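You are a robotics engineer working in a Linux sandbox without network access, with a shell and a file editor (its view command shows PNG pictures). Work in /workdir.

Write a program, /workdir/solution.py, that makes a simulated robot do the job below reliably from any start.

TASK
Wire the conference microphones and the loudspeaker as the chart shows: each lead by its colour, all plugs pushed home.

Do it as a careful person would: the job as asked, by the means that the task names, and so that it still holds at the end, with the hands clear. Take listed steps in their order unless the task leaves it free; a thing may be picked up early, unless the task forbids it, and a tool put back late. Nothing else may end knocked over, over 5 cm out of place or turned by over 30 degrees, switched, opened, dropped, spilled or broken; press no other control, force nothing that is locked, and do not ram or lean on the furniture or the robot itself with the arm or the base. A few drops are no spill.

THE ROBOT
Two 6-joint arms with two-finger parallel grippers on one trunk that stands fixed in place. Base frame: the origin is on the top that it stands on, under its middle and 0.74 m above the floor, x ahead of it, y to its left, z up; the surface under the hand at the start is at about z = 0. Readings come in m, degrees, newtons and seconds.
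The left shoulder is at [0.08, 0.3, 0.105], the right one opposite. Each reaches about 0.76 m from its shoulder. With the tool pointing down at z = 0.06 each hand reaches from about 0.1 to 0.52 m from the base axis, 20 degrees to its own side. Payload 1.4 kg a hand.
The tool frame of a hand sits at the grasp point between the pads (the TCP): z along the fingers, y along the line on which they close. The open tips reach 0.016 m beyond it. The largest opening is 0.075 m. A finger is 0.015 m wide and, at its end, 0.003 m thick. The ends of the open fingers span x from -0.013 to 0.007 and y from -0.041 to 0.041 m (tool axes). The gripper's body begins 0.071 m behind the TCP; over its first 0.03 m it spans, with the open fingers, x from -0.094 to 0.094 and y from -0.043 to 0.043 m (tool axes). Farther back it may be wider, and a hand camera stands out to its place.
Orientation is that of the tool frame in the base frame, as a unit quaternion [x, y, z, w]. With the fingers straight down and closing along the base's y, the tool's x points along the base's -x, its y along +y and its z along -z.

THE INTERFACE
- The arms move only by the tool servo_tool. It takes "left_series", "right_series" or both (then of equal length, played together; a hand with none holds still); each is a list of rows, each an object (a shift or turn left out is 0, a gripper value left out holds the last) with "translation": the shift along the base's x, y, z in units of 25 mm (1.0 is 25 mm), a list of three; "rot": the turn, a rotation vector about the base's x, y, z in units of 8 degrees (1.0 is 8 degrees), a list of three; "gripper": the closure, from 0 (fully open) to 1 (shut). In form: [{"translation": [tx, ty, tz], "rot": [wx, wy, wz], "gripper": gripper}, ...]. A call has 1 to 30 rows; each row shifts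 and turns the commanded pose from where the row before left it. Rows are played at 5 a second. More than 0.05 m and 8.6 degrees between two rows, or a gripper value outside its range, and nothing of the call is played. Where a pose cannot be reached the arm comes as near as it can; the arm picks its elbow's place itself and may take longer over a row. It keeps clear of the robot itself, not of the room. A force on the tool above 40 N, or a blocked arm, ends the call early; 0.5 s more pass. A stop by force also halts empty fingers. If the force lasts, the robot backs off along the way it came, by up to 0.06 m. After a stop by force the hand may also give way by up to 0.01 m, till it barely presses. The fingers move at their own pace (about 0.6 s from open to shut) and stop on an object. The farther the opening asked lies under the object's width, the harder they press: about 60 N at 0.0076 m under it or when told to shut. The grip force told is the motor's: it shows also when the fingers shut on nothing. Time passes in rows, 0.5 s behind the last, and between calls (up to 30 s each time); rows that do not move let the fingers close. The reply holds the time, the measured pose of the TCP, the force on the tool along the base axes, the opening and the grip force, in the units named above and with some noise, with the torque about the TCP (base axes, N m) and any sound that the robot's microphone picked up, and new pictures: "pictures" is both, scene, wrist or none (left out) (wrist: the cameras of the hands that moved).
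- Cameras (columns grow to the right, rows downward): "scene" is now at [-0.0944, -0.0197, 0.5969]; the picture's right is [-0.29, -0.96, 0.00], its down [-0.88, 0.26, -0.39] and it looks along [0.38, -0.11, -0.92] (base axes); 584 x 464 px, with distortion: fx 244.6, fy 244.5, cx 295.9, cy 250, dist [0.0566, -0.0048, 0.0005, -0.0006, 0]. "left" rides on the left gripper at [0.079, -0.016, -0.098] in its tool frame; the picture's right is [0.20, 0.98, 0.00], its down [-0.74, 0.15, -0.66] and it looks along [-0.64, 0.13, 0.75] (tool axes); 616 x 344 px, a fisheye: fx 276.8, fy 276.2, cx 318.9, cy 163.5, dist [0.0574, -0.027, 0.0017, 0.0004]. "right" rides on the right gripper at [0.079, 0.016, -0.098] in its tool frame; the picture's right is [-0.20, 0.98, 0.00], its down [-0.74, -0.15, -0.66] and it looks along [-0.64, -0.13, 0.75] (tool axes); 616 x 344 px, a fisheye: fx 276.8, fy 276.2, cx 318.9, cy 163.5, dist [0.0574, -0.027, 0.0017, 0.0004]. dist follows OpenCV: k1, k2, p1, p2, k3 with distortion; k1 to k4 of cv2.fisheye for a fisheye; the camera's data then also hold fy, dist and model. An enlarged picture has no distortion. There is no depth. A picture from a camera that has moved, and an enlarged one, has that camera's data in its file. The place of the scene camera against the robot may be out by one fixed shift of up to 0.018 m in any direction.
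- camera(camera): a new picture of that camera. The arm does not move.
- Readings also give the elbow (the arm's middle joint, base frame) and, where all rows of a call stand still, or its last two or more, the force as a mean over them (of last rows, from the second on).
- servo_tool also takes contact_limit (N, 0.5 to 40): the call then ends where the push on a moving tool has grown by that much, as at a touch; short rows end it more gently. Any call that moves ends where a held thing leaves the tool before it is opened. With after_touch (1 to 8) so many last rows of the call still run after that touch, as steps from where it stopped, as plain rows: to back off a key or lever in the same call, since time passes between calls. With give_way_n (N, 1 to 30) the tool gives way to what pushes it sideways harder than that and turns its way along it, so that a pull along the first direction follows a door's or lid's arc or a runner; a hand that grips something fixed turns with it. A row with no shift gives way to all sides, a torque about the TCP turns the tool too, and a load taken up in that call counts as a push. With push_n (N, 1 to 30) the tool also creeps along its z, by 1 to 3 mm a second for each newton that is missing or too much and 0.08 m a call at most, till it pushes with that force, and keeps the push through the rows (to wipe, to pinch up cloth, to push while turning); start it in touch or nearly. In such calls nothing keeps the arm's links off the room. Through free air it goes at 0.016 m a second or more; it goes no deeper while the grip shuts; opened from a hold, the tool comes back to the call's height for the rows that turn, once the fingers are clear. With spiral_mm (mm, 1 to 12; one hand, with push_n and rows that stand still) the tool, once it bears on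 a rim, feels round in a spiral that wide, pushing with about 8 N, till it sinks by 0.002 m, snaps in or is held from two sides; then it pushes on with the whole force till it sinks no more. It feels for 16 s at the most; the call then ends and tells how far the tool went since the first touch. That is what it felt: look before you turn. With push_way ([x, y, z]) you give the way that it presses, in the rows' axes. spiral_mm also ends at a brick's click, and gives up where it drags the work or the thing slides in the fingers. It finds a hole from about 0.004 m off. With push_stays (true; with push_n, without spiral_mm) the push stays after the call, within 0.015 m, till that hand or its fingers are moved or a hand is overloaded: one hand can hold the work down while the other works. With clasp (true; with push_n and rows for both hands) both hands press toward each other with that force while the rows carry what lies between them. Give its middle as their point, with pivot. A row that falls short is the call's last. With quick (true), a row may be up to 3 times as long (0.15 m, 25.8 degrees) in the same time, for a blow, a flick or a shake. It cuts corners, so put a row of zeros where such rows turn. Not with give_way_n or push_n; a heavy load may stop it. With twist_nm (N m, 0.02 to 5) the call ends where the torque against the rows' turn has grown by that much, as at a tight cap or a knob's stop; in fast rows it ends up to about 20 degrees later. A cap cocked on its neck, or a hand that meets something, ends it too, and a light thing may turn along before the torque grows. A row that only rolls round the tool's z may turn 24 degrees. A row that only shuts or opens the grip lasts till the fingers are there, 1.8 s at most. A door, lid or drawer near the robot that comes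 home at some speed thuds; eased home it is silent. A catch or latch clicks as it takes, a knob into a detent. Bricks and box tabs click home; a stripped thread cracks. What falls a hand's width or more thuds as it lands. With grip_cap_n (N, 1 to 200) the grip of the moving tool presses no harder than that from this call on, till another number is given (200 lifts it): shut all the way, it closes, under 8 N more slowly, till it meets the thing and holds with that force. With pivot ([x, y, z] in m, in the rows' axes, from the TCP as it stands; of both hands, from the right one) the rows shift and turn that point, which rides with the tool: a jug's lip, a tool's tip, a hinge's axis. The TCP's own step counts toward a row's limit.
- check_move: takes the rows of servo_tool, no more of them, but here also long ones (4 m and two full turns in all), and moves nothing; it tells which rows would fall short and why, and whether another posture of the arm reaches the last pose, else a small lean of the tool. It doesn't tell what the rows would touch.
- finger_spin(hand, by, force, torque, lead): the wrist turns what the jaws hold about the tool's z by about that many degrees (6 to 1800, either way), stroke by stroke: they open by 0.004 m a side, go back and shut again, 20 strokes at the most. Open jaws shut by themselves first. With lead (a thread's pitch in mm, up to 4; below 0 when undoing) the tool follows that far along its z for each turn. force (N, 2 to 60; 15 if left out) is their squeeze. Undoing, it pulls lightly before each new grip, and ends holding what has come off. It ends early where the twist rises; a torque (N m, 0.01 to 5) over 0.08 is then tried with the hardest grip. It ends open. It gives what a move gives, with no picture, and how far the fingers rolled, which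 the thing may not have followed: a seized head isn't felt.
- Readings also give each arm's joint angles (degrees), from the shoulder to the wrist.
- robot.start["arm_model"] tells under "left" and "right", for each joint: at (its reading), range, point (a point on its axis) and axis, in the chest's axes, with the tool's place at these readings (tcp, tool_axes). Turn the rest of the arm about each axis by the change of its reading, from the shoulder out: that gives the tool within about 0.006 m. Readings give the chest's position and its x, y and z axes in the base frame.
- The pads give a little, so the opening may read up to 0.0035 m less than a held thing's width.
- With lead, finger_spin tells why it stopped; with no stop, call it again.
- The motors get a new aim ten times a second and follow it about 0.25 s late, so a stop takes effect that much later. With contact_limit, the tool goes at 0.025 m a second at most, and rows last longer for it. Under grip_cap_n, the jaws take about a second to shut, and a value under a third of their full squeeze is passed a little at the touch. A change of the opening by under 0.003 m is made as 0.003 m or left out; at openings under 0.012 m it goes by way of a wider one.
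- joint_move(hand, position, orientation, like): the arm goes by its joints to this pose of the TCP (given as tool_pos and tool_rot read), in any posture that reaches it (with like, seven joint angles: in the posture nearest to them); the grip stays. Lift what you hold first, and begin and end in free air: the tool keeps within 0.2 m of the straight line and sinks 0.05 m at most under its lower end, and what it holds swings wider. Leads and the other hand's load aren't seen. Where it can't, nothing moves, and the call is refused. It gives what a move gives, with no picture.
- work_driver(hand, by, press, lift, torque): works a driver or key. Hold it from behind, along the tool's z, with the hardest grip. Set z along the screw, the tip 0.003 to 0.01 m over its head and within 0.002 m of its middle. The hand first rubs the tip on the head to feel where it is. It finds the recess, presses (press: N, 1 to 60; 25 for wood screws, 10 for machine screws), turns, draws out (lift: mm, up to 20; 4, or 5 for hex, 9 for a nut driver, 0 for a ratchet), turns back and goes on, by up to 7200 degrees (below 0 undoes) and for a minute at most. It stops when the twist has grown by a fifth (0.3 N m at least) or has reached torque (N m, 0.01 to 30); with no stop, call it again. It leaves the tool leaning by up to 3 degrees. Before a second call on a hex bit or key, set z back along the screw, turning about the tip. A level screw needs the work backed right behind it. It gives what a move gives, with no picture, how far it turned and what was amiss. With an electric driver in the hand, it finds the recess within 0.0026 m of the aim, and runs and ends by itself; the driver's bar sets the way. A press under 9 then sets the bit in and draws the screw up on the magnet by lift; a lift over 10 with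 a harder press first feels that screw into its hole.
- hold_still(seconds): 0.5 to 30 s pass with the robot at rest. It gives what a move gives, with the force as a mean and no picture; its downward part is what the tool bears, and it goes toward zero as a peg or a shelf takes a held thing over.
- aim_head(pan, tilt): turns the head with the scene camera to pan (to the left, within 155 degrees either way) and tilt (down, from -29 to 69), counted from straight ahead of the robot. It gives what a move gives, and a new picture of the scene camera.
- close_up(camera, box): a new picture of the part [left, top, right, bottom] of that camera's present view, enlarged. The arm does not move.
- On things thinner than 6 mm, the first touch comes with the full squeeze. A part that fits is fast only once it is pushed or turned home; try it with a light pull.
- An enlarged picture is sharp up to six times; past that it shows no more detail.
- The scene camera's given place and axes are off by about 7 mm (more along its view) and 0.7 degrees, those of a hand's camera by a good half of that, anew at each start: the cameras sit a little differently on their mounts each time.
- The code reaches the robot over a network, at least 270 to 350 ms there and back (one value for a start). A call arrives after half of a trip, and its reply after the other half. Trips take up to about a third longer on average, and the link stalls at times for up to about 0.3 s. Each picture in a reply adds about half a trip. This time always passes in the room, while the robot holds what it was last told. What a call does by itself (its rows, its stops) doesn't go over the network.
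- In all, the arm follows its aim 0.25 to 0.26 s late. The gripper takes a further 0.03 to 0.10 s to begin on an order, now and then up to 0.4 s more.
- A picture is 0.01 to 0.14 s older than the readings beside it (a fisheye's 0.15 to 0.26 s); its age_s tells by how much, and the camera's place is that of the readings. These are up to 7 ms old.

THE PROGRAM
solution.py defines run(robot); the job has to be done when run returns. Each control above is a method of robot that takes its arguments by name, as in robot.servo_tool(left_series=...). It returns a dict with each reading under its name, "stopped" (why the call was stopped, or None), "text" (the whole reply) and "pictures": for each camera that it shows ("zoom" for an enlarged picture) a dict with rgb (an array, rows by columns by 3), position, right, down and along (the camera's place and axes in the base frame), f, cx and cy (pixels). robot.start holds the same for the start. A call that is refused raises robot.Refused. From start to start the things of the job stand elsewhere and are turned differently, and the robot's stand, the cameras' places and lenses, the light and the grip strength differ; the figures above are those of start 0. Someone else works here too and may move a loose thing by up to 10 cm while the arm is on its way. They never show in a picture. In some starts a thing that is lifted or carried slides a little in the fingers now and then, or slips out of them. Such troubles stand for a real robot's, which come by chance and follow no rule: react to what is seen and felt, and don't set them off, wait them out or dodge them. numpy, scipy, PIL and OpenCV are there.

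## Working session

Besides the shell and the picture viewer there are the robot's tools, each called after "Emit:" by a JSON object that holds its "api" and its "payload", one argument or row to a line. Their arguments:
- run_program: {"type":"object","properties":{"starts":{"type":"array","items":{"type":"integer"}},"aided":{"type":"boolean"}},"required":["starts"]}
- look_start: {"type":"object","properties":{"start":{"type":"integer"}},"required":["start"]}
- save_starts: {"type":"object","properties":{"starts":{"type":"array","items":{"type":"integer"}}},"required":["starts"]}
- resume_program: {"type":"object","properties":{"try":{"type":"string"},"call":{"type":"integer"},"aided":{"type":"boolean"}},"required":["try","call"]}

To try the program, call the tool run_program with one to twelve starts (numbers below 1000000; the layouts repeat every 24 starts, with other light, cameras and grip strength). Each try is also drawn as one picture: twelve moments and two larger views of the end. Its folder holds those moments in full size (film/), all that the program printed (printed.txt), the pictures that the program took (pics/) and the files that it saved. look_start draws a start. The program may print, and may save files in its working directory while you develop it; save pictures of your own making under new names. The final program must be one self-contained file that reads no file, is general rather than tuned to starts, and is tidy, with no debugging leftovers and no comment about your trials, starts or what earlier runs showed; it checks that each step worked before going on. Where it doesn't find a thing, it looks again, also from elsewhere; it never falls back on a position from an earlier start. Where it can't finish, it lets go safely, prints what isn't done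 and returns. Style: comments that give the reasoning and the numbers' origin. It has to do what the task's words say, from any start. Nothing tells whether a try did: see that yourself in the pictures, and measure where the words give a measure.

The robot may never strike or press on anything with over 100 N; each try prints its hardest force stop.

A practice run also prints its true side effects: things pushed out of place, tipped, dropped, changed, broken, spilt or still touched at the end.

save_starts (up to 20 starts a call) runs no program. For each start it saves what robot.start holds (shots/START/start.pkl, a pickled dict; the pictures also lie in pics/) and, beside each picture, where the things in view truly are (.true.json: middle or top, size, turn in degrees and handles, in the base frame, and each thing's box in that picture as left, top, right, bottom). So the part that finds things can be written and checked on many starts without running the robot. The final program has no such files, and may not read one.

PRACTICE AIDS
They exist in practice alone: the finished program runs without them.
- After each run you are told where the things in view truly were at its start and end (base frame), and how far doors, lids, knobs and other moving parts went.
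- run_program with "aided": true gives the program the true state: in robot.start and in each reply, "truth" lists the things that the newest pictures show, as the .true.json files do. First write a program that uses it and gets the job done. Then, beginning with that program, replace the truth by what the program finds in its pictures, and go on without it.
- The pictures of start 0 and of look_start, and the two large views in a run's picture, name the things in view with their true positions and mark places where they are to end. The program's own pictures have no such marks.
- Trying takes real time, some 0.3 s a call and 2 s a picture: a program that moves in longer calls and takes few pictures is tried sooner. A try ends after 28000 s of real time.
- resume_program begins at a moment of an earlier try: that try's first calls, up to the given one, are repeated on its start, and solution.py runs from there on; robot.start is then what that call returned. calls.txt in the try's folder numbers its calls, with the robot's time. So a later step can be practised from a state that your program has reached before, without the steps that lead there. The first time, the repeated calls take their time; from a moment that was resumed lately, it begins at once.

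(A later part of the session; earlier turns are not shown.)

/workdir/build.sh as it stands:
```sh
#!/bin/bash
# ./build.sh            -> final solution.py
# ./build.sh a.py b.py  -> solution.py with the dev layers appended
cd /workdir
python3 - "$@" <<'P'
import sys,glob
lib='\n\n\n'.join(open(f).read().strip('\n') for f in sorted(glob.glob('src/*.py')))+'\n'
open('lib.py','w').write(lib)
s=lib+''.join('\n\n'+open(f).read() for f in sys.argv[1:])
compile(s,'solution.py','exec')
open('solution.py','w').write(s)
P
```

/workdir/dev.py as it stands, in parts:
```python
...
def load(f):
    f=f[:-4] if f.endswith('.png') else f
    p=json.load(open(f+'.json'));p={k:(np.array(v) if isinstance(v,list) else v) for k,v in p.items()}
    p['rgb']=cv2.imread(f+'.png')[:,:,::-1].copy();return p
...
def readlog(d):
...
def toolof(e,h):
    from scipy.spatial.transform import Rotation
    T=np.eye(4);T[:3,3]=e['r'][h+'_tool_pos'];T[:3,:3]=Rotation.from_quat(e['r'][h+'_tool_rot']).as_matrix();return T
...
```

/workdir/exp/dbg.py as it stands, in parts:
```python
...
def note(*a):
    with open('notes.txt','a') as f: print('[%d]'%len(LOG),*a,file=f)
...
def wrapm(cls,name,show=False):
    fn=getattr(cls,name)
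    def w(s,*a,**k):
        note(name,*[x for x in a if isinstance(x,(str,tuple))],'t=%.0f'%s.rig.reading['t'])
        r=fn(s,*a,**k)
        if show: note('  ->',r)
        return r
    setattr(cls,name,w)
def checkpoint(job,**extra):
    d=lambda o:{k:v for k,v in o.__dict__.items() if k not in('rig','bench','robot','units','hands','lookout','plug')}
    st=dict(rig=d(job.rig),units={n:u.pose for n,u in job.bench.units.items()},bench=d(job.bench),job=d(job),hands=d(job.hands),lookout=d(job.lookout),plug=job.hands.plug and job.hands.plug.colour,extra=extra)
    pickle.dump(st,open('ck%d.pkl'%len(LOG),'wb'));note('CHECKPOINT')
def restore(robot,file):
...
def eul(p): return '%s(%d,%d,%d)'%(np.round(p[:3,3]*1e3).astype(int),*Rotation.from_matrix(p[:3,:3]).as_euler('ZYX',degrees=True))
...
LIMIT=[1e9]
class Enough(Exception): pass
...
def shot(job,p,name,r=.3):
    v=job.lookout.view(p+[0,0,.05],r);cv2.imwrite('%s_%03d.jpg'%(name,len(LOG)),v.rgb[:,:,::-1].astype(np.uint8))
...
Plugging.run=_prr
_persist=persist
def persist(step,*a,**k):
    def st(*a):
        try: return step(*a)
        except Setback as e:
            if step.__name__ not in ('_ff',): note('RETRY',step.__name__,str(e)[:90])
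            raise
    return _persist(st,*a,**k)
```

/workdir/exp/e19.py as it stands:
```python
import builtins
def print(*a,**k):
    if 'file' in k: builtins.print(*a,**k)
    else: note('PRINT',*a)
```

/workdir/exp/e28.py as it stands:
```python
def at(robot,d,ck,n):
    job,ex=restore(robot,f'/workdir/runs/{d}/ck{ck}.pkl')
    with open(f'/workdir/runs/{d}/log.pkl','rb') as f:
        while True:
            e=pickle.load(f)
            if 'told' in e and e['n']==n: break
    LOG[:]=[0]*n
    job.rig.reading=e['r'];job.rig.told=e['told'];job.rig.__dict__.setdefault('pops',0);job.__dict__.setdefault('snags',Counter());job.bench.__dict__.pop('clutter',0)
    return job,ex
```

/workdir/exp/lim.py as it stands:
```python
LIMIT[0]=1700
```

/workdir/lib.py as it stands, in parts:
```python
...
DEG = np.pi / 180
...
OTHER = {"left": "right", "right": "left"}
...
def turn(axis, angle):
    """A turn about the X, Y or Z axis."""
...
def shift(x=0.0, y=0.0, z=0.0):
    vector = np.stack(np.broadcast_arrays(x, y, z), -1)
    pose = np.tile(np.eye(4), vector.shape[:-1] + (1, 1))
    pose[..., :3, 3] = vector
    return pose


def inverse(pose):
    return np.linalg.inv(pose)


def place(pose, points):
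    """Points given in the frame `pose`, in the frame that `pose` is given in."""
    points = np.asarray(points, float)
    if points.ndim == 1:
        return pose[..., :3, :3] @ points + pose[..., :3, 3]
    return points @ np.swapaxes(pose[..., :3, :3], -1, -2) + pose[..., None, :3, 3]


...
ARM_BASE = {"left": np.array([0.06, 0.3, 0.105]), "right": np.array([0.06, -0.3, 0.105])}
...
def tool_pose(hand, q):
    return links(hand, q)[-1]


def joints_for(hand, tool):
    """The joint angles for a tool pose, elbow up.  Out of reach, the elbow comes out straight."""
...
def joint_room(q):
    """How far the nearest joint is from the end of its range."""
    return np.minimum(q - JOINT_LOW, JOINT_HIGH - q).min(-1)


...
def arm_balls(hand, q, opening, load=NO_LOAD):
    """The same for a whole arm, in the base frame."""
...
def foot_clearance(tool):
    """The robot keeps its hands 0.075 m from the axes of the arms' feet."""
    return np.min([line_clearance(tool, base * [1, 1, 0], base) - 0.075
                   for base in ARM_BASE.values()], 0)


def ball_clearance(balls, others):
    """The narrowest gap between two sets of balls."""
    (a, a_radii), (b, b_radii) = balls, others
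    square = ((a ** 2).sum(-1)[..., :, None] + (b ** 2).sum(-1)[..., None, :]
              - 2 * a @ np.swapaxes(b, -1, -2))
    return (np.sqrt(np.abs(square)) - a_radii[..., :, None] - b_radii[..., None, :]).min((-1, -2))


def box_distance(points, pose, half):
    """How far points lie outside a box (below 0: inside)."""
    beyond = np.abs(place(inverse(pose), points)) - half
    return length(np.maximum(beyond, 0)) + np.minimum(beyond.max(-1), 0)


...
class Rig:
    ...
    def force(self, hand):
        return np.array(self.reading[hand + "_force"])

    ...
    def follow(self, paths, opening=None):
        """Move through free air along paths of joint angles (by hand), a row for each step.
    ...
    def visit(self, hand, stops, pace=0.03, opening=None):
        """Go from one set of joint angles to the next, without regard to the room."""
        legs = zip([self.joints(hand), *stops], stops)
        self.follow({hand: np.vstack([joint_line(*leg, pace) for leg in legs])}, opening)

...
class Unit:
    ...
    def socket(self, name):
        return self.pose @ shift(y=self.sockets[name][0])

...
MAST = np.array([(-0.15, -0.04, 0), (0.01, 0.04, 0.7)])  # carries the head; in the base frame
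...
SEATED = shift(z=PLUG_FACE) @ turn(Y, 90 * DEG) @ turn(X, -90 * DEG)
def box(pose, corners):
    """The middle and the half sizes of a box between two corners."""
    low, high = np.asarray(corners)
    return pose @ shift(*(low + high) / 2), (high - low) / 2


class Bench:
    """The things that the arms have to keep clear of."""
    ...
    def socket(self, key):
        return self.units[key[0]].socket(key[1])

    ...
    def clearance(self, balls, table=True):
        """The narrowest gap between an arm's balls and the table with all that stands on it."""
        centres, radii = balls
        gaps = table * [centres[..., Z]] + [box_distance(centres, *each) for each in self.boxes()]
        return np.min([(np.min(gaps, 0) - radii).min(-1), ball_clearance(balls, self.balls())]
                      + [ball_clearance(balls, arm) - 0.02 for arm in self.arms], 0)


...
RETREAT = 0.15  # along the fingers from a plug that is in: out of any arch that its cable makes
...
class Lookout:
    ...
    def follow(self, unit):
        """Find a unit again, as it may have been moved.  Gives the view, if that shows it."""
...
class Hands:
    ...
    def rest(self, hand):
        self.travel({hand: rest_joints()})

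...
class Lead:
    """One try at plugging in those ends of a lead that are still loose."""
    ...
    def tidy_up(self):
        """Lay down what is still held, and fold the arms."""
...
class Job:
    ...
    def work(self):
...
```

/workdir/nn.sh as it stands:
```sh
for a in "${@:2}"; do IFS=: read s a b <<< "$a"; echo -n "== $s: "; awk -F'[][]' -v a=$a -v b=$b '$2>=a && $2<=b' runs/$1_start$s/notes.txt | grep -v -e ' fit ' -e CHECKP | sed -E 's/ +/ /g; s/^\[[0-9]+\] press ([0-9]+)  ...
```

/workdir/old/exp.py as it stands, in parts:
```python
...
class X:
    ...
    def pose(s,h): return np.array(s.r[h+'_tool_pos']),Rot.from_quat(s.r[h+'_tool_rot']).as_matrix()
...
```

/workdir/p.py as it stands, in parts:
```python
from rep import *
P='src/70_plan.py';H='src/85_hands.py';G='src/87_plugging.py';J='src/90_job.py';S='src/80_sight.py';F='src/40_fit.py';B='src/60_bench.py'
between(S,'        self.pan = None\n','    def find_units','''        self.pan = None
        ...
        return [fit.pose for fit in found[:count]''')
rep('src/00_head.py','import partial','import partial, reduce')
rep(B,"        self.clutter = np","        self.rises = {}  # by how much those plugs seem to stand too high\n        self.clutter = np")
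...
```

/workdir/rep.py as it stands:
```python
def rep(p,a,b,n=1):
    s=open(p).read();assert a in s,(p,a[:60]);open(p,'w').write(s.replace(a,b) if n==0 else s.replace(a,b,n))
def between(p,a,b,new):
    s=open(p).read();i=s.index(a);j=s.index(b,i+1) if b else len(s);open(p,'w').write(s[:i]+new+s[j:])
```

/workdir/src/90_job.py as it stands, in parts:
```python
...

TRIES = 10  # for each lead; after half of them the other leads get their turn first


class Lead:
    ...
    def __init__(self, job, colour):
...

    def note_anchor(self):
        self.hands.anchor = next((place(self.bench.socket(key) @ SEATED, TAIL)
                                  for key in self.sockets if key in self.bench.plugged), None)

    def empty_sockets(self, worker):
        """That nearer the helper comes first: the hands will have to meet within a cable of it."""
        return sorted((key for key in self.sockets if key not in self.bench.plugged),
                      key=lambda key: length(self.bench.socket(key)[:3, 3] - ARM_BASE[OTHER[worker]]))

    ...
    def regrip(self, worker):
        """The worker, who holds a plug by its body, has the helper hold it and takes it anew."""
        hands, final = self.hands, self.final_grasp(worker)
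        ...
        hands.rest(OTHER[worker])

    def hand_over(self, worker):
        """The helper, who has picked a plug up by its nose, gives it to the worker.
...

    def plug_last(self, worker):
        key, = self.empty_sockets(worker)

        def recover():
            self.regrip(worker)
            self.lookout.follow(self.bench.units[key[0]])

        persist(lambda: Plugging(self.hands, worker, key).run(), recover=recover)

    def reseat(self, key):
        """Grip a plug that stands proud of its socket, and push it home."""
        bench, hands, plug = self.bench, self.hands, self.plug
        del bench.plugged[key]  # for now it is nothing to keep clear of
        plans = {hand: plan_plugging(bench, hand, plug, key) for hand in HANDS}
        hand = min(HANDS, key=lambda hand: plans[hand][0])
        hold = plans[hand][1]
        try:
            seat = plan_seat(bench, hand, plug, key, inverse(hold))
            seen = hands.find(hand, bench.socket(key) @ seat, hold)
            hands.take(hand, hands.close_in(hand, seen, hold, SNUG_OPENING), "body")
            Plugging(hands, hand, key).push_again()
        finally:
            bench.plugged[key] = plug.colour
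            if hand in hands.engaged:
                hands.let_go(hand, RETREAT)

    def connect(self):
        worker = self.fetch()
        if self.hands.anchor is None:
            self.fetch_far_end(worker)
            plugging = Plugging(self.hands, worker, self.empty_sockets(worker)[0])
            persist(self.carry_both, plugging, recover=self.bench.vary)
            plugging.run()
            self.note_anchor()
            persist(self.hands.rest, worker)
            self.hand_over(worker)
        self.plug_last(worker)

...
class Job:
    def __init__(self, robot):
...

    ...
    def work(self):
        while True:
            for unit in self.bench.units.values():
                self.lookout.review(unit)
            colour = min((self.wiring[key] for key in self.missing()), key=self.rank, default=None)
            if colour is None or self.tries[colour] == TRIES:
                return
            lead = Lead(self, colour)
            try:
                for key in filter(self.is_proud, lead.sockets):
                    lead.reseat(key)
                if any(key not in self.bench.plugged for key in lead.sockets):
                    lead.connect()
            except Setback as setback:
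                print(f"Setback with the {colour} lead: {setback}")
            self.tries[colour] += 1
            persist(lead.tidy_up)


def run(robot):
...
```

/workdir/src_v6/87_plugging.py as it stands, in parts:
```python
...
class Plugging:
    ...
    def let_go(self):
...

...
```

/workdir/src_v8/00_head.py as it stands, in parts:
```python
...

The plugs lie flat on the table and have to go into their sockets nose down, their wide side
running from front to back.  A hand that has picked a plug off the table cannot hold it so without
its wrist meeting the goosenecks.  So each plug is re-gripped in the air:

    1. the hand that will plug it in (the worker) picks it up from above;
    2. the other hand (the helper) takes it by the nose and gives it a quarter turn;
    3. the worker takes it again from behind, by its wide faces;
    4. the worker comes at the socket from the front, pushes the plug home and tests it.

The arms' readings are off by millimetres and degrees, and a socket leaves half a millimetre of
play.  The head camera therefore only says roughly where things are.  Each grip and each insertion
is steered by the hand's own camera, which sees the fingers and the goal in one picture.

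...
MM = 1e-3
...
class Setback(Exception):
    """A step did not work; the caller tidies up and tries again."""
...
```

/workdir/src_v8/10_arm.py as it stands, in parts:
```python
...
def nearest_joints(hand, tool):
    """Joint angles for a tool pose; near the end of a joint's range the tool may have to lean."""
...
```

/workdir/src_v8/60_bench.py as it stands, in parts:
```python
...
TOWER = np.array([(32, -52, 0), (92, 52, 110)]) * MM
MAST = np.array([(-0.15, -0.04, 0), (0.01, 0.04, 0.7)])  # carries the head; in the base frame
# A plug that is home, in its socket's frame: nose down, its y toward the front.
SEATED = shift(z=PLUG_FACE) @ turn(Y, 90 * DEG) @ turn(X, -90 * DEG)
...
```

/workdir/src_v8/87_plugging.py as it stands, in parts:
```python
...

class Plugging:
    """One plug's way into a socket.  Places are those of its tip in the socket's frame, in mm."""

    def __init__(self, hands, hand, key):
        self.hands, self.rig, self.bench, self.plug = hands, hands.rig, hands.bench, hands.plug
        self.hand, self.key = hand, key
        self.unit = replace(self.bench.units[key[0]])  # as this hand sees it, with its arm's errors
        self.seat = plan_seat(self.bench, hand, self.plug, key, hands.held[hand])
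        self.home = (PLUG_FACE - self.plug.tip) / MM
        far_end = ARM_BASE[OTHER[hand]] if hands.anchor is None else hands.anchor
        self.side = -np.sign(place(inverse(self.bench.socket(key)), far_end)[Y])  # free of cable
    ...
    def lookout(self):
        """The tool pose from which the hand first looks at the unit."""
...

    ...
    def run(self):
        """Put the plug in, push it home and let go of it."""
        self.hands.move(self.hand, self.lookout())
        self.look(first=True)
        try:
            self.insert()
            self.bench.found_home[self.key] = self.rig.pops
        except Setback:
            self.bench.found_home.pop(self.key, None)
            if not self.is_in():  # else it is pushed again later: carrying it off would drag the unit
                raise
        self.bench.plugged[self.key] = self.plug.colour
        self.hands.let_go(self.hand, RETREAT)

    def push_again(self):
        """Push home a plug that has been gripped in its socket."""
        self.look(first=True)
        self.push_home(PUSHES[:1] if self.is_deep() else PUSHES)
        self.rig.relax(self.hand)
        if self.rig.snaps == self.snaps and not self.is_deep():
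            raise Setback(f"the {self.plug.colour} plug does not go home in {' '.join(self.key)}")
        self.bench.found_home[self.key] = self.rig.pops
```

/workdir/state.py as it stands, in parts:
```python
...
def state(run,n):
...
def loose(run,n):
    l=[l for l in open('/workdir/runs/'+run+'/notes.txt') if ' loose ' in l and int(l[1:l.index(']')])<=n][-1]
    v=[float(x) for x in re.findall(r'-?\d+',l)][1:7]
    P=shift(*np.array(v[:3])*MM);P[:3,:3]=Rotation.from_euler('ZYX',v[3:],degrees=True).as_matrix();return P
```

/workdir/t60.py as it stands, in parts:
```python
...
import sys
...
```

View /workdir/v/a.png

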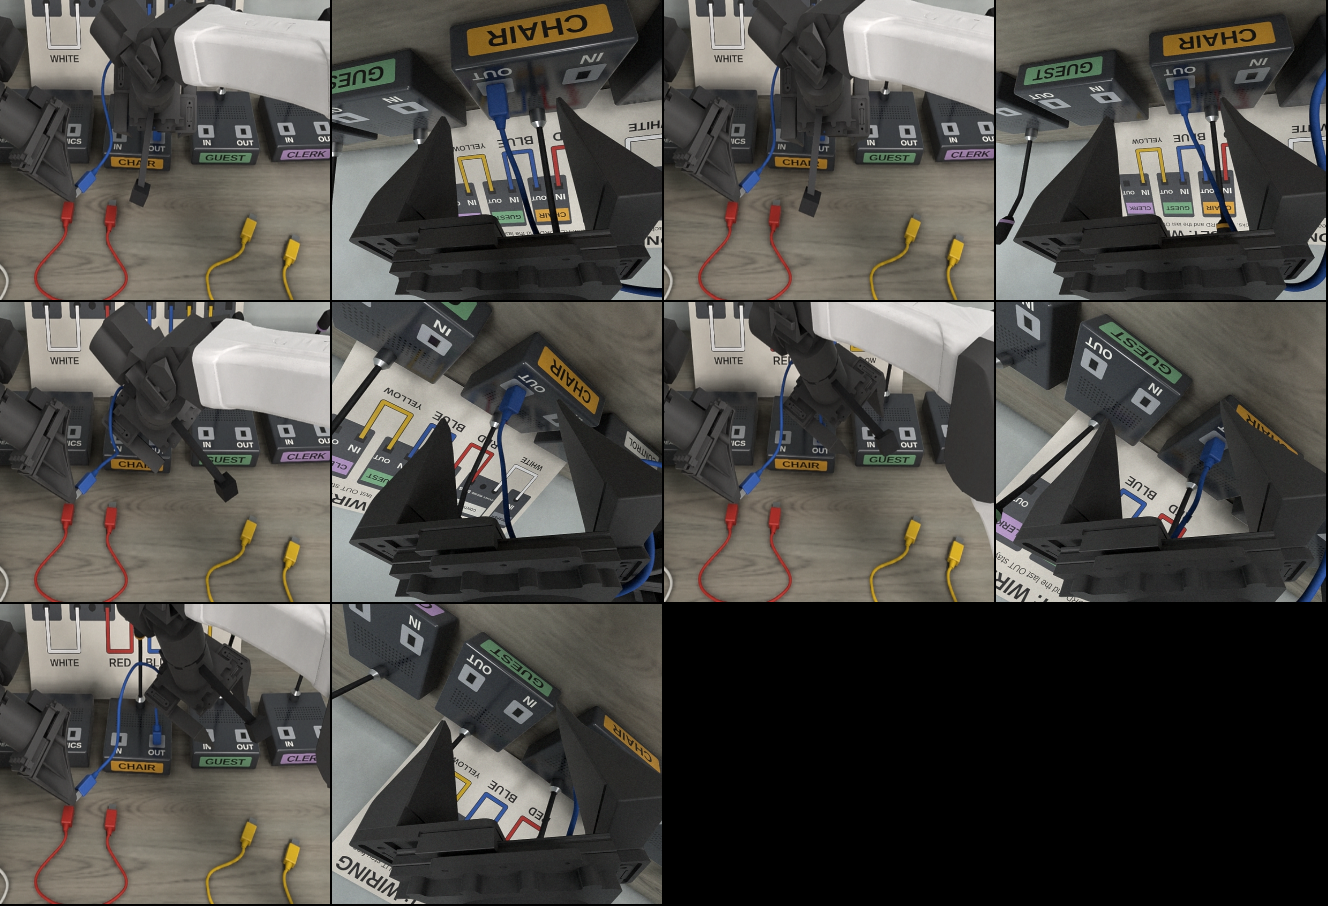

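```bash
cd /workdir && ./build.sh && cat state.py && cat > t79.py <<'P'
import sys
from dev import *
from lib import *
P=[];C={}
for d in sorted(glob.glob('/workdir/runs/044_start*')):
    N=[(int(l[1:l.index(']')]),l[l.index(']')+2:].strip()) for l in open(d+'/notes.txt') if l[0]=='[']
    L={e['n']:e for e in readlog(d) if 'r' in e}
    for i,(n,t) in enumerate(N):
        if not t.startswith('HOME') or n+2 not in L: continue
        ck=max(m for m,u in N[:i] if u=='CHECKPOINT');st=pickle.load(open(f'{d}/ck{ck}.pkl','rb'));h=st['extra']['hand'];key=st['extra']['key']
        P.append(np.array(L[n+2]['r'][h+'_force'])@toolof(L[n+2],h)[:3,2])
        b=Bench();st['bench'].pop('clutter');b.__dict__.update(st['bench'])
        for k,p in st['units'].items(): b.units[k].pose=p
        a=st['hands']['anchor'];S=b.socket(key);side=-np.sign(place(inverse(S),ARM_BASE[OTHER[h]] if a is None else a)[1]);b.plugged[key]='red'
        T=toolof(L[n],h);T=shift(*(S@SEATED)[:3,3]-(T@st['hands']['held'][h])[:3,3])@T
        o=arm_balls(OTHER[h],joints_for(OTHER[h],toolof(L[n],OTHER[h])),.01)
        row=[]
        for x,y,z,roll,lean in((-.04,.04,.005,55,0),(-.055,.08,.02,70,30),(-.06,.12,.03,70,35),(-.06,.16,.04,70,35)):
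            W=shift(*S[:3,:3]@[x,side*y,z])@T@shift(z=-.05)@turn(Z,side*roll*DEG)@turn(Y,lean*DEG);q=joints_for(h,W);bl=arm_balls(h,q,.034)
            row+=[b.clearance(bl)*1e3,ball_clearance(bl,o)*1e3,joint_room(q)/DEG]
        C.setdefault((key,h,side),[]).append(np.min(np.reshape(row,(-1,3)),0))
print(np.sort(P))
for k,v in C.items(): print(k,len(v),np.min(v,0),np.median(v,0))
P
python t79.py
```

```text
"""offline state of a run at a call"""
from dev import *
from lib import *
import lib,re
def state(run,n):
    d='/workdir/runs/'+run
    ck=max((f for f in glob.glob(d+'/ck*.pkl') if int(f.split('ck')[-1][:-4])<=n),key=lambda f:int(f.split('ck')[-1][:-4]))
    st=pickle.load(open(ck,'rb'));b=Bench();b.__dict__.update(st['bench'])
    for k,p in st['units'].items(): b.units[k].pose=p
    L=[e for e in readlog(d) if e['n']<=n];e=[e for e in L if 'r' in e][-1]
    rig=Rig.__new__(Rig);rig.__dict__.update(st['rig']);rig.reading=e['r'];rig.told=e['told']
    b.__dict__.pop("clutter",None)
    return b,rig,L
def loose(run,n):
    l=[l for l in open('/workdir/runs/'+run+'/notes.txt') if ' loose ' in l and int(l[1:l.index(']')])<=n][-1]
    v=[float(x) for x in re.findall(r'-?\d+',l)][1:7]
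    P=shift(*np.array(v[:3])*MM);P[:3,:3]=Rotation.from_euler('ZYX',v[3:],degrees=True).as_matrix();return P
[-1.3 -1.1 -1.  -1.  -1.  -0.9 -0.8 -0.7 -0.7 -0.6 -0.6 -0.6 -0.5 -0.5 -0.5 -0.4 -0.4 -0.2 -0.2 -0.2 -0.2 -0.2 -0.2 -0.2 -0.2 -0.1 -0.1 -0.1 -0.1 -0.1 -0.1 -0.  -0.  -0.   0.   0.   0.1  0.1  0.1
  0.1  0.1  0.2  0.2  0.2  0.2  0.3  0.3  0.3  0.3  0.3  0.3  0.4  0.4  0.4  0.4  0.4  0.4  0.4  0.4  0.5  0.5  0.5  0.5  0.5  0.7  0.8  0.8  0.8  0.8  0.9  0.9  0.9  1.   1.   1.   1.1  1.1  1.1
  1.3  1.3  1.4  1.5  1.5  1.6  1.8  1.9  4.2 10.2]
(('CHAIR', 'IN'), 'left', np.float64(1.0)) 10 [45.  -3.9 -7.1] [45.  16.5  0.9]
(('CONTROL', 'MICS'), 'left', np.float64(1.0)) 10 [ 45.  247.9  -0.4] [ 45.  271.9   8.6]
(('CHAIR', 'OUT'), 'right', np.float64(-1.0)) 10 [45.  10.5 -5.2] [45.  42.2 12.5]
(('GUEST', 'IN'), 'right', np.float64(-1.0)) 10 [ 45.  291.7  12. ] [ 45.  353.7  26.4]
(('CONTROL', 'SPEAKER'), 'left', np.float64(1.0)) 10 [16.8 23.8  3.8] [45.  60.5 24.3]
(('SPEAKER', 'IN'), 'left', np.float64(1.0)) 10 [ 45.  455.4  22.5] [ 45.  480.   28.9]
(('GUEST', 'OUT'), 'right', np.float64(-1.0)) 9 [45.  20.1 24.9] [45.  44.3 38. ]
(('CLERK', 'IN'), 'right', np.float64(-1.0)) 9 [ 45.  452.6  27.9] [ 45.  480.   40.3]
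(('CONTROL', 'MICS'), 'right', np.float64(-1.0)) 1 [ 45.   15.9 -10.4] [ 45.   15.9 -10.4]
(('CHAIR', 'IN'), 'right', np.float64(-1.0)) 1 [ 45.  261.3   8.9] [ 45.  261.3   8.9]
(('CLERK', 'IN'), 'left', np.float64(1.0)) 2 [41.7 27.1 29.9] [43.3 33.6 34. ]
(('GUEST', 'OUT'), 'left', np.float64(1.0)) 2 [ 45.  230.5  32. ] [ 45.  235.2  34.3]
(('GUEST', 'IN'), 'left', np.float64(1.0)) 2 [45.  44.1 20.8] [45.  69.6 31.3]
(('CHAIR', 'OUT'), 'left', np.float64(1.0)) 2 [ 45.  355.   29.5] [ 45.  362.   30.3]
```

```bash
cd /workdir && python - <<'P'
from rep import *
rep('src/87_plugging.py','''        """Put the plug in, push it home and let go of it."""''','''        """Put the plug in and push it home."""''')
rep('src/87_plugging.py','''        self.bench.plugged[self.key] = self.plug.colour
        self.hands.let_go(self.hand, RETREAT)
''','''        self.bench.plugged[self.key] = self.plug.colour

    def leave(self):
        """Let go and draw back.  A pull beyond the 2 N that friction shows is the cable's."""
        start = self.rig.tool(self.hand)
        for distance in (0.1, RETREAT - 0.1):
            self.hands.let_go(self.hand, distance)
            if self.rig.force(self.hand) @ start[:3, Z] > 3:
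                return self.shed_cable(start @ shift(z=-0.05))

    def shed_cable(self, start):
        x, y, z, roll, lean = SHEDDING.T
        steps = self.unit.pose[:3, :3] @ [x, self.side * y, z] * MM
        tools = shift(*steps) @ start @ turn(Z, self.side * roll * DEG) @ turn(Y, lean * DEG)
        for tool in tools:
            with suppress(Setback):  # what is out of reach is left out
                self.rig.visit(self.hand, [nearest_joints(self.hand, tool)], 0.012)
''')
rep('src/87_plugging.py','''

class Plugging:''','''
# A cable that lies over the gripper's far corner slides off when that corner turns toward its other
# end and the hand steps away: mm toward the back, aside and up, then degrees of roll and of lean.
SHEDDING = np.array([(0, 0, 0, 0, 0), (-35, 40, 0, 55, 0), (-40, 80, 10, 55, 35),
                     (-50, 130, 25, 60, 35), (-55, 170, 35, 60, 35)])


class Plugging:''')
rep('src/87_plugging.py','up to 8\n\n# A cable','up to 8\n# A cable')
between('src/90_job.py','    def plug_last(','    def reseat','''    def plug_first(self, worker):
        plugging = Plugging(self.hands, worker, self.empty_sockets(worker)[0])
        persist(self.carry_both, plugging, recover=self.bench.vary)
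        plugging.run()
        self.note_anchor()
        plugging.leave()
        persist(self.hands.rest, worker)

    def plug_last(self, worker):
        """Not if the other plug may have come out: it could then not be drawn from among the units."""
        if self.rig.pops > self.pops:
            raise Setback("a plug has been heard to come out")
        key, = self.empty_sockets(worker)

        def plug_in():
            plugging = Plugging(self.hands, worker, key)
            plugging.run()
            return plugging

        def recover():
            self.regrip(worker)
            self.lookout.follow(self.bench.units[key[0]])

        persist(plug_in, recover=recover).leave()

''')
between('src/90_job.py','            plugging = Plugging(self.hands, worker, self.empty_sockets(worker)[0])\n            persist','            self.hand_over(worker)\n        self.plug_last','''            self.plug_first(worker)
''')
rep('src/90_job.py','''    def note_anchor(self):
''','''    def note_anchor(self):
        self.pops = self.rig.pops
''')
rep('src/90_job.py','''get their turn first
''','''get their turn first
LAST_CALL = 4500  # seconds, some three times what the job takes: after that no new try is begun
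''')
rep('src/90_job.py','if colour is None or self.tries[colour] == TRIES:','if colour is None or self.tries[colour] == TRIES or self.rig.reading["t"] > LAST_CALL:')
between('src/00_head.py','The plugs lie flat','The arms\' readings','''The plugs lie flat on the table and have to go into their sockets nose down, their wide side
running from front to back.  A hand that has picked a plug off the table cannot hold it so without
its wrist meeting the goosenecks, so both hands work on each lead.  One of them (the worker) does
the plugging, and the other (the helper) holds plugs by the nose for it:

    1. one plug is picked up and passed to and fro, till the worker has it from behind;
    2. the worker lifts the lead clear of the others and lays it out straight;
    3. the helper picks up the other plug and carries it along;
    4. the worker comes at the first socket from the front and pushes its plug home;
    5. it takes the other plug from the helper and pushes that home too.

''')
rep('exp/dbg.py','''_persist=persist
def persist(step,*a,**k):
    def st(*a):
        try: return step(*a)
        except Setback as e:
            if step.__name__ not in ('_ff',): note('RETRY',step.__name__,str(e)[:90])
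            raise
    return _persist(st,*a,**k)
''','''def _si(s,text):
    Exception.__init__(s,text);f=sys._getframe(1);n=[]
    while f and len(n)<5:
        if f.f_code.co_name[0]!='_' and f.f_code.co_name not in('w','persist','play','follow','check_sight'): n.append(f.f_code.co_name)
        f=f.f_back
    note('RETRY',text[:90],'@','<'.join(n))
Setback.__init__=_si
wrapm(Plugging,'shed_cable')
_plo=plan_lay_out
def plan_lay_out(b,w,p,seen):
    r=_plo(b,w,p,seen);note('landing',eul(r[1]),len(seen));return r
''')
P
./build.sh exp/dbg.py exp/e19.py exp/lim.py; python chk.py | cut -c1-200; grep -n "def connect" -A10 src/90_job.py; cat summ.py; sed -n 1,22p src/87_plugging.py; sed -n 1,58p src/10_arm.py
```

```text
undefined set()
unused {'__init__', '_'} set()
attrs {'equations', 'default_rng', 'product', 'query', 'fun', 'Refused'}
long [(392, 102), (409, 102), (435, 101), (442, 101), (587, 104), (807, 102), (819, 102), (991, 101), (1083, 102), (1104, 101), (1151, 104), (1233, 101), (1255, 101), (1376, 101), (1776, 101), (1783, 
189:    def connect(self):
190-        worker = self.fetch()
191-        if self.hands.anchor is None:
192-            self.fetch_far_end(worker)
193-            self.plug_first(worker)
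194-            self.hand_over(worker)
195-        self.plug_last(worker)
196-
197-    def tidy_up(self):
198-        """Lay down what is still held, and fold the arms."""
199-        rig, hands = self.rig, self.hands
import sys,glob,re
for d in sorted(glob.glob('/workdir/runs/'+sys.argv[1]+'*'),key=lambda d:int(d.split('start')[1])):
    out='== %s L%d'%(d.split('start')[1],int(d.split('start')[1])%24);cur=None
    for l in open(d+'/notes.txt'):
        m=re.match(r'\[(\d+)\] (.*)',l)
        if not m: continue
        n,t=m.groups()
        if t.startswith('CONNECT') or t.startswith('END'):
            if cur:
                if re.fullmatch('P.>>OP.TIH>IH',steps) and not res: out+=' %s ok'%cur
                elif steps or res: out+='\n   %s %s %s\n  '%(cur,steps,res)
            if t.startswith('END'): out+=' '+t;cur=None;continue
            cur=n+':'+t[8];steps='';res=''
        elif t.startswith('pick'): steps+='P'+t[5]
        elif t.startswith('pass_to'): steps+='>'
        elif t.startswith('lay_out'): steps+='O'
        elif t.startswith('travel_tog'): steps+='T'
        elif t.startswith('run'): steps+='I'
        elif t.startswith('lay_down'): steps+='L'
        elif t.startswith('NOT HOME'): steps+='n'
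        elif t.startswith('HOME'): steps+='H'
        elif t.startswith('SETBACK'): res+=' [%s] '%n+t[8:70].replace('the ','')
        elif t.startswith('EXTRA') and cur:
            if 'pop' in t: steps+='(pop%s)'%n
            elif 'thud' in t: steps+='(thud%s)'%n
            if not t.startswith('EXTRA None'): steps+='!'+n
        elif t.startswith('REVIEW') and 'set()' not in t: res+=' '+t
        elif t.startswith('PRINT') and 'Setback' not in t and 'Not done' not in t: out+='\n   '+t[:100]
    print(out.replace('\n  \n','\n'))
# ------------------------------------------------------------------------------------------------
# Plugging in
# ------------------------------------------------------------------------------------------------

# The tip comes down a little behind the hole, leaning so that its front corner is lowest, and is
# then drawn toward the robot till it drops in.  (Pushed the other way, the leaning hand would wedge
# it against the plate.)  The nose's chamfer takes care of some 2.5 mm to either side.
TOUCH_DOWN = 6.5
# For each try: from how far aside the tip comes (mm), how far aside it feels (mm) and how far the
# plug leans (degrees).  The camera shows a plug's lean in the fingers only to within 6 degrees.
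SWEEPS = ((45, 0, 9), (30, 0, 5), (-30, 1.5, 13), (0, -1.5, 9))
PUSHES = (20, 25, 32)  # newtons: push fits take up to 24, and the joints' friction swallows up to 8
# A cable that lies over the gripper's far corner slides off when that corner turns toward its other
# end and the hand steps away: mm toward the back, aside and up, then degrees of roll and of lean.
SHEDDING = np.array([(0, 0, 0, 0, 0), (-35, 40, 0, 55, 0), (-40, 80, 10, 55, 35),
                     (-50, 130, 25, 60, 35), (-55, 170, 35, 60, 35)])


class Plugging:
    """One plug's way into a socket.  Places are those of its tip in the socket's frame, in mm."""

    def __init__(self, hands, hand, key):
# ------------------------------------------------------------------------------------------------
# The arms' geometry.  Lengths and joint ranges are those of robot.start["arm_model"], restated for
# six angles: base yaw, shoulder, elbow and wrist pitch, wrist sway, roll about the fingers.
# ------------------------------------------------------------------------------------------------

ARM_BASE = {"left": np.array([0.06, 0.3, 0.105]), "right": np.array([0.06, -0.3, 0.105])}
SWAY, ROLL = 4, 5
SHOULDER, UPPER_ARM, FOREARM, WRIST_LINK = 0.02, 0.264, 0.25224, 0.074
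FOREARM_BEND = 13.76 * DEG
WRIST_TO_TOOL = turn(Y, np.pi) @ shift(0.044, 0, 0.1663)
JOINT_LOW = np.array([-148, -88, 20, -88, -88, -118]) * DEG  # the elbow is kept short of straight
JOINT_HIGH = np.array([148, 118, 175, 88, 88, 118]) * DEG


def links(hand, q):
    """The frames of the six links, each with its origin on its joint's axis, and of the tool."""
    q = np.moveaxis(q, -1, 0)
    steps = [shift(*ARM_BASE[hand]) @ turn(Z, q[0]),
             shift(x=SHOULDER) @ turn(Y, q[1]),
             shift(z=UPPER_ARM) @ turn(Y, q[2] - FOREARM_BEND),
             shift(z=FOREARM) @ turn(Y, q[3] + FOREARM_BEND - np.pi),
             shift(z=-WRIST_LINK) @ turn(X, q[4]),
             turn(Z, q[5]),
             WRIST_TO_TOOL]
    return list(itertools.accumulate(steps, np.matmul))


def tool_pose(hand, q):
    return links(hand, q)[-1]


def joints_for(hand, tool):
    """The joint angles for a tool pose, elbow up.  Out of reach, the elbow comes out straight."""
    wrist = tool @ inverse(WRIST_TO_TOOL)
    x, y, z = np.moveaxis(wrist[..., :3, 3] - ARM_BASE[hand], -1, 0)
    yaw = np.arctan2(y, x)
    axes = turn(Z, -yaw) @ wrist
    pitch = np.arctan2(axes[..., X, Z], axes[..., Z, Z])
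    sway = np.arcsin(np.clip(-axes[..., Y, Z], -1, 1))
    roll = np.arctan2(axes[..., Y, X], axes[..., Y, Y])
    out = np.hypot(x, y) - SHOULDER + WRIST_LINK * np.sin(pitch)
    up = z + WRIST_LINK * np.cos(pitch)
    cosine = (out ** 2 + up ** 2 - UPPER_ARM ** 2 - FOREARM ** 2) / (2 * UPPER_ARM * FOREARM)
    bend = np.arccos(np.clip(cosine, -1, 1))
    shoulder = np.arctan2(out, up) - np.arctan2(FOREARM * np.sin(bend),
                                                UPPER_ARM + FOREARM * np.cos(bend))
    elbow = bend + FOREARM_BEND
    return np.stack([yaw, shoulder, elbow, wrap(pitch + np.pi - shoulder - elbow), sway, roll], -1)


def joint_room(q):
    """How far the nearest joint is from the end of its range."""
    return np.minimum(q - JOINT_LOW, JOINT_HIGH - q).min(-1)


def nearest_joints(hand, tool):
    """Joint angles for a tool pose; near the end of a joint's range the tool may have to lean."""
    low, high = JOINT_LOW + 2 * DEG, JOINT_HIGH - 2 * DEG
```

```bash
cd /workdir && python - <<'P'
from state import *
b,rig,L=state('044_start248',196)
f=[e for e in L if e['name']=='follow'][-1];print(rig.reading['text'][:400]);print(f['q1']/DEG)
for q in f['path'][9:]:
    c,r=arm_balls('left',q,.06);d=box_distance(c,*box(np.eye(4),MAST))-r;k=d.argmin();T=tool_pose('left',q)
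    print(q/DEG,T[:3,3]*1e3,'mast %.0f ball %d'%(d[k]*1e3,k),c[k]*1e3,'foot %.0f'%(foot_clearance(T)*1e3))
P
python t60.py 044 500 248:195:scene 248:197:scene; ls runs/044_start248/film | head -3
```

```text
t: 452.7
left_tool_pos: [0.0972, 0.0448, 0.0758]
left_tool_rot: [0.334, 0.927, -0.111, 0.132]
left_force: [-1.5, -0.5, -3.5]
left_wrist_torque: [-0.04, -0.04, 0.06]
left_opening: 0.0606
left_finger_force: 0.0
left_joint angles: [79.7, -12.2, 0.0, 126.7, 46.7, 96.5, 39.0]
left_elbow: [0.054, 0.3351, 0.3632]
right_tool_pos: [0.2474, -0.2619, 0.0607]
right_tool_rot: [-0.665, 0.674, -0.181, 0.267]
rig
[-79.9 -12.2 126.6  46.8   6.7  39.1]
[-51.2 -19.5 110.8  57.    4.7  25.3] [226.3  85.3 182.3] mast 120 ball 14 [114.4 151.1 229. ] foot 94
[-56.2 -18.5 113.2  55.3   5.1  27.9] [206.7  70.7 166.1] mast 103 ball 14 [ 99.5 140.9 217. ] foot 92
[-61.3 -17.5 115.7  53.7   5.6  30.4] [185.4  58.6 149.9] mast 86 ball 14 [ 83.  132.8 204.8] foot 89
[-66.3 -16.5 118.2  52.    6.   32.9] [162.9  49.4 133.8] mast 71 ball 14 [ 65.2 127.1 192.5] foot 87
[-71.4 -15.5 120.7  50.4   6.4  35.5] [139.4  43.1 117.7] mast 59 ball 14 [ 46.7 123.8 180.2] foot 85
[-76.4 -14.5 123.2  48.8   6.8  38. ] [115.5  39.9 101.8] mast 53 ball 14 [ 27.6 123.2 167.7] foot 83
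[-81.5 -13.6 125.7  47.1   7.3  40.5] [91.6 39.7 86.1] mast 37 ball 23 [ 68.6  43.  175.4] foot 82
[-86.5 -12.6 128.2  45.5   7.7  43.1] [68.1 42.6 70.6] mast 14 ball 23 [ 46.1  44.6 160.2] foot 81
00_0s.png
01_36s.png
02_95s.png
```

View /workdir/runs/046_start258/film.png

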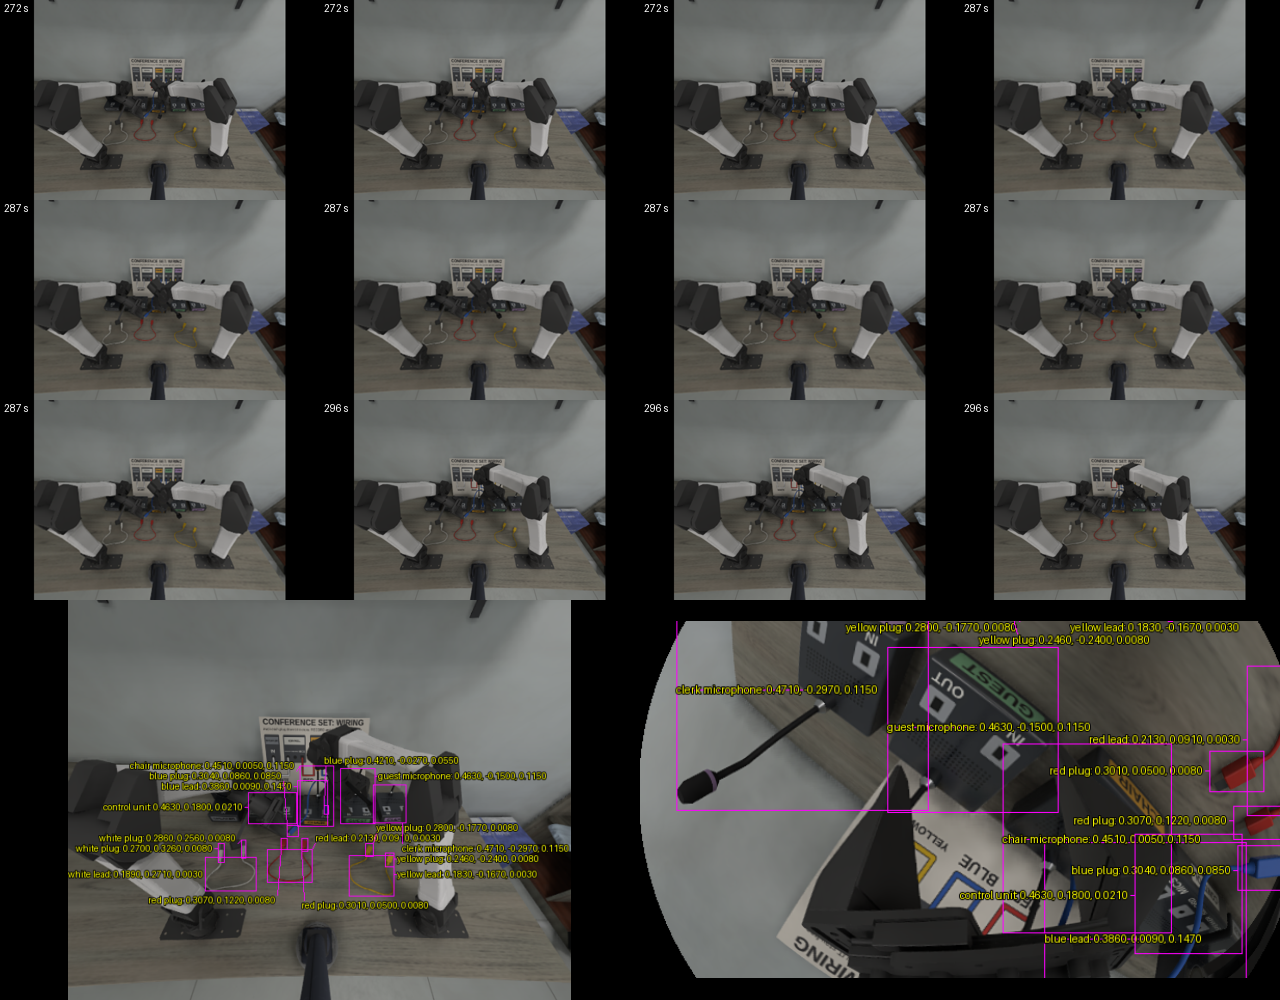

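```bash
cd /workdir && python - <<'P'
from rep import *
rep('src/60_bench.py','''MAST = np.array([(-0.15, -0.04, 0), (0.01, 0.04, 0.7)])  # carries the head; in the base frame
''','''# In the base frame: the head's mast, with the room round it that the robot keeps its arms out of.
MAST = np.array([(-0.15, -0.07, 0), (0.05, 0.07, 0.5)])
''')
P
cat > exp/e29.py <<'P'
def run(robot):
    job,ex=at(robot,'044_start258',100,114)
    lead=Lead(job,'blue');p=Plugging(job.hands,'right',ex['key']);job.bench.plugged[ex['key']]='blue';job.bench.found_home[ex['key']]=0;lead.note_anchor()
    p.leave();shot(job,lead.front,'s');job.hands.rest('right');lead.hand_over('right');lead.plug_last('right');lead.tidy_up()
    LIMIT[0]=job.rig.reading['t']+30;job.work()
P
./build.sh exp/dbg.py exp/e19.py exp/e28.py exp/e29.py
```

```text
(no output)
```

Emit:
{"api": "resume_program", "payload": {
  "try": "044_start258",
  "call": 114
}}

```text
start 258: the program ran to its end; ended at 655 s after 153 calls; force stops 0; side effects: none; picture: runs/047_start258/film.png
truly, at the start (base frame, m): white lead middle [0.189, 0.271, 0.003]; white plug middle [0.27, 0.326, 0.008], turned -77.0 degrees; white plug middle [0.286, 0.256, 0.008], turned -77.0 degrees; red lead middle [0.215, 0.091, 0.003]; red plug middle [0.307, 0.122, 0.008], turned -93.0 degrees; red plug middle [0.303, 0.05, 0.008], turned -93.0 degrees; blue lead middle [0.231, -0.117, 0.007]; blue plug middle [0.3, -0.037, 0.008], turned -58.0 degrees; blue plug middle [0.338, -0.098, 0.008], turned -58.0 degrees; yellow lead middle [0.183, -0.167, 0.003]; yellow plug middle [0.28, -0.177, 0.008], turned -118.0 degrees; yellow plug middle [0.246, -0.24, 0.008], turned -118.0 degrees; loudspeaker middle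 [0.468, 0.351, 0.076], turned -91.0 degrees; guest microphone middle [0.463, -0.15, 0.115], turned -90.0 degrees; clerk microphone middle [0.471, -0.297, 0.115], turned -88.0 degrees; control unit middle [0.463, 0.18, 0.021], turned -90.0 degrees
truly, at the end (base frame, m): white lead middle [0.189, 0.271, 0.003]; white plug middle [0.27, 0.326, 0.008], turned -77.0 degrees; white plug middle [0.286, 0.256, 0.008], turned -77.0 degrees; red lead middle [0.447, 0.061, 0.085]; red plug middle [0.434, 0.124, 0.055], turned -180.0 degrees; red plug middle [0.424, 0.041, 0.055], turned 177.0 degrees; blue lead middle [0.43, -0.089, 0.113]; blue plug middle [0.434, -0.116, 0.055], turned 0.0 degrees; blue plug middle [0.421, -0.027, 0.055], turned 178.0 degrees; yellow lead middle [0.183, -0.167, 0.003]; yellow plug middle [0.28, -0.177, 0.008], turned -118.0 degrees; yellow plug middle [0.246, -0.24, 0.008], turned -118.0 degrees; loudspeaker middle [0.468, 0.351, 0.076], turned -91.0 degrees; clerk microphone middle [0.471, -0.297, 0.115], turned -88.0 degrees; control unit middle [0.463, 0.18, 0.021], turned -90.0 degrees; guest microphone middle [0.463, -0.15, 0.115], turned -90.0 degrees
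```

```bash
cd /workdir; ./nn.sh 047 258:114:400
```

```text
== 258: [114] CONNECT blue t=273 [114] let_go right t=273 [115] shed_cable t=277 [122] pass_to right body t=295 [134] take right body 14.3 [-2. -0.9 11.1] lean 129 [134] let_go left t=319 [137] run t=328 [139] tip [-55. -15.9 46. ] axis [0.9 0.1] [142] tip [6.3 -6.4 9. ] axis [4.4 -0.9] [144] tip [5.2 2.3 5.1] axis [4.5 0.1] [146] tip [7.3 1.2 5.9] axis [4.8 0.2] [148] tip [5.1 -1.9 -0. ] axis [8.9 -1. ] [150] tip [-1.1 0.4 -3.8] axis [-1.7 0.4] [152] EXTRA None {'heard': 'snap'} p20:57.4 [153] HOME ('GUEST', 'IN') t=368 [153] let_go right t=368 [155] let_go right t=378 [162] CONNECT red t=384 [163] loose [304 58 7](-3,0,4) [311 131 7](-1,1,1) [163] pick left body cost 5.6 lean 20 t=384 [174] take left body 16.1 [-2.6 0.4 11.8] lean 20 [175] pass_to right nose t=411 [183] take right nose 10.5 [-1. 0.2 34.9] lean -90 [183] let_go left t=430 [185] pass_to left body t=434 [194] take left body 14.3 [1.4 -0.5 8.6] lean 130 [194] let_go right t=457 [198] landing [297 -6 8](-85,0,0) 0 [198] lay_out left t=467 [206] loose [286 46 7](-114,0,1) [206] pick right nose cost 0.0 lean -150 t=504 [213] take right nose 10.5 [-24.1 1.2 27. ] lean -150 [214] travel_together 17 rows [215] run t=529 [216] tip [-49.9 36.3 39.3] axis [-0.2 -0.8] [219] tip [4.8 -0.2 9.3] axis [4.4 0.1] [221] tip [6.3 -1.4 -0.2] axis [8.9 0.3] [223] tip [-0.2 -0.3 -4. ] axis [-1.4 -0. ] [225] EXTRA None {'heard': 'snap'} p20:60.6 [226] HOME ('CHAIR', 'IN') t=560 [226] let_go left t=560 [228] let_go left t=565 [230] pass_to left body t=571 [240] take left body 14.3 [1.4 1.3 10.5] lean 123 [240] let_go right t=591 [243] run t=599 [245] tip [-51.2 30.9 37.6] axis [-1. -1.6] [248] tip [5. 2.1 7.3] axis [4.2 0.2] [250] tip [6.4 1. 6.6] axis [4.6 -0.1] [252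] tip [3.5 1.1 -0.4] axis [8.3 0. ] [254] tip [-0.6 -0.1 -3.7] axis [-1.1 0.4] [256] EXTRA None {'heard': 'snap'} p20:62.3 [257] HOME ('CONTROL', 'MICS') t=639 [257] let_go left t=639 [259] let_go left t=644 [266] CONNECT yellow t=650 [266] END 4 t=650 
```

```bash
cd /workdir && echo 'LIMIT[0]=2200' > exp/lim.py && ./build.sh exp/dbg.py exp/e19.py exp/lim.py && cp lib.py lib_048.py && cp -r src src_v9
```

```text
(no output)
```

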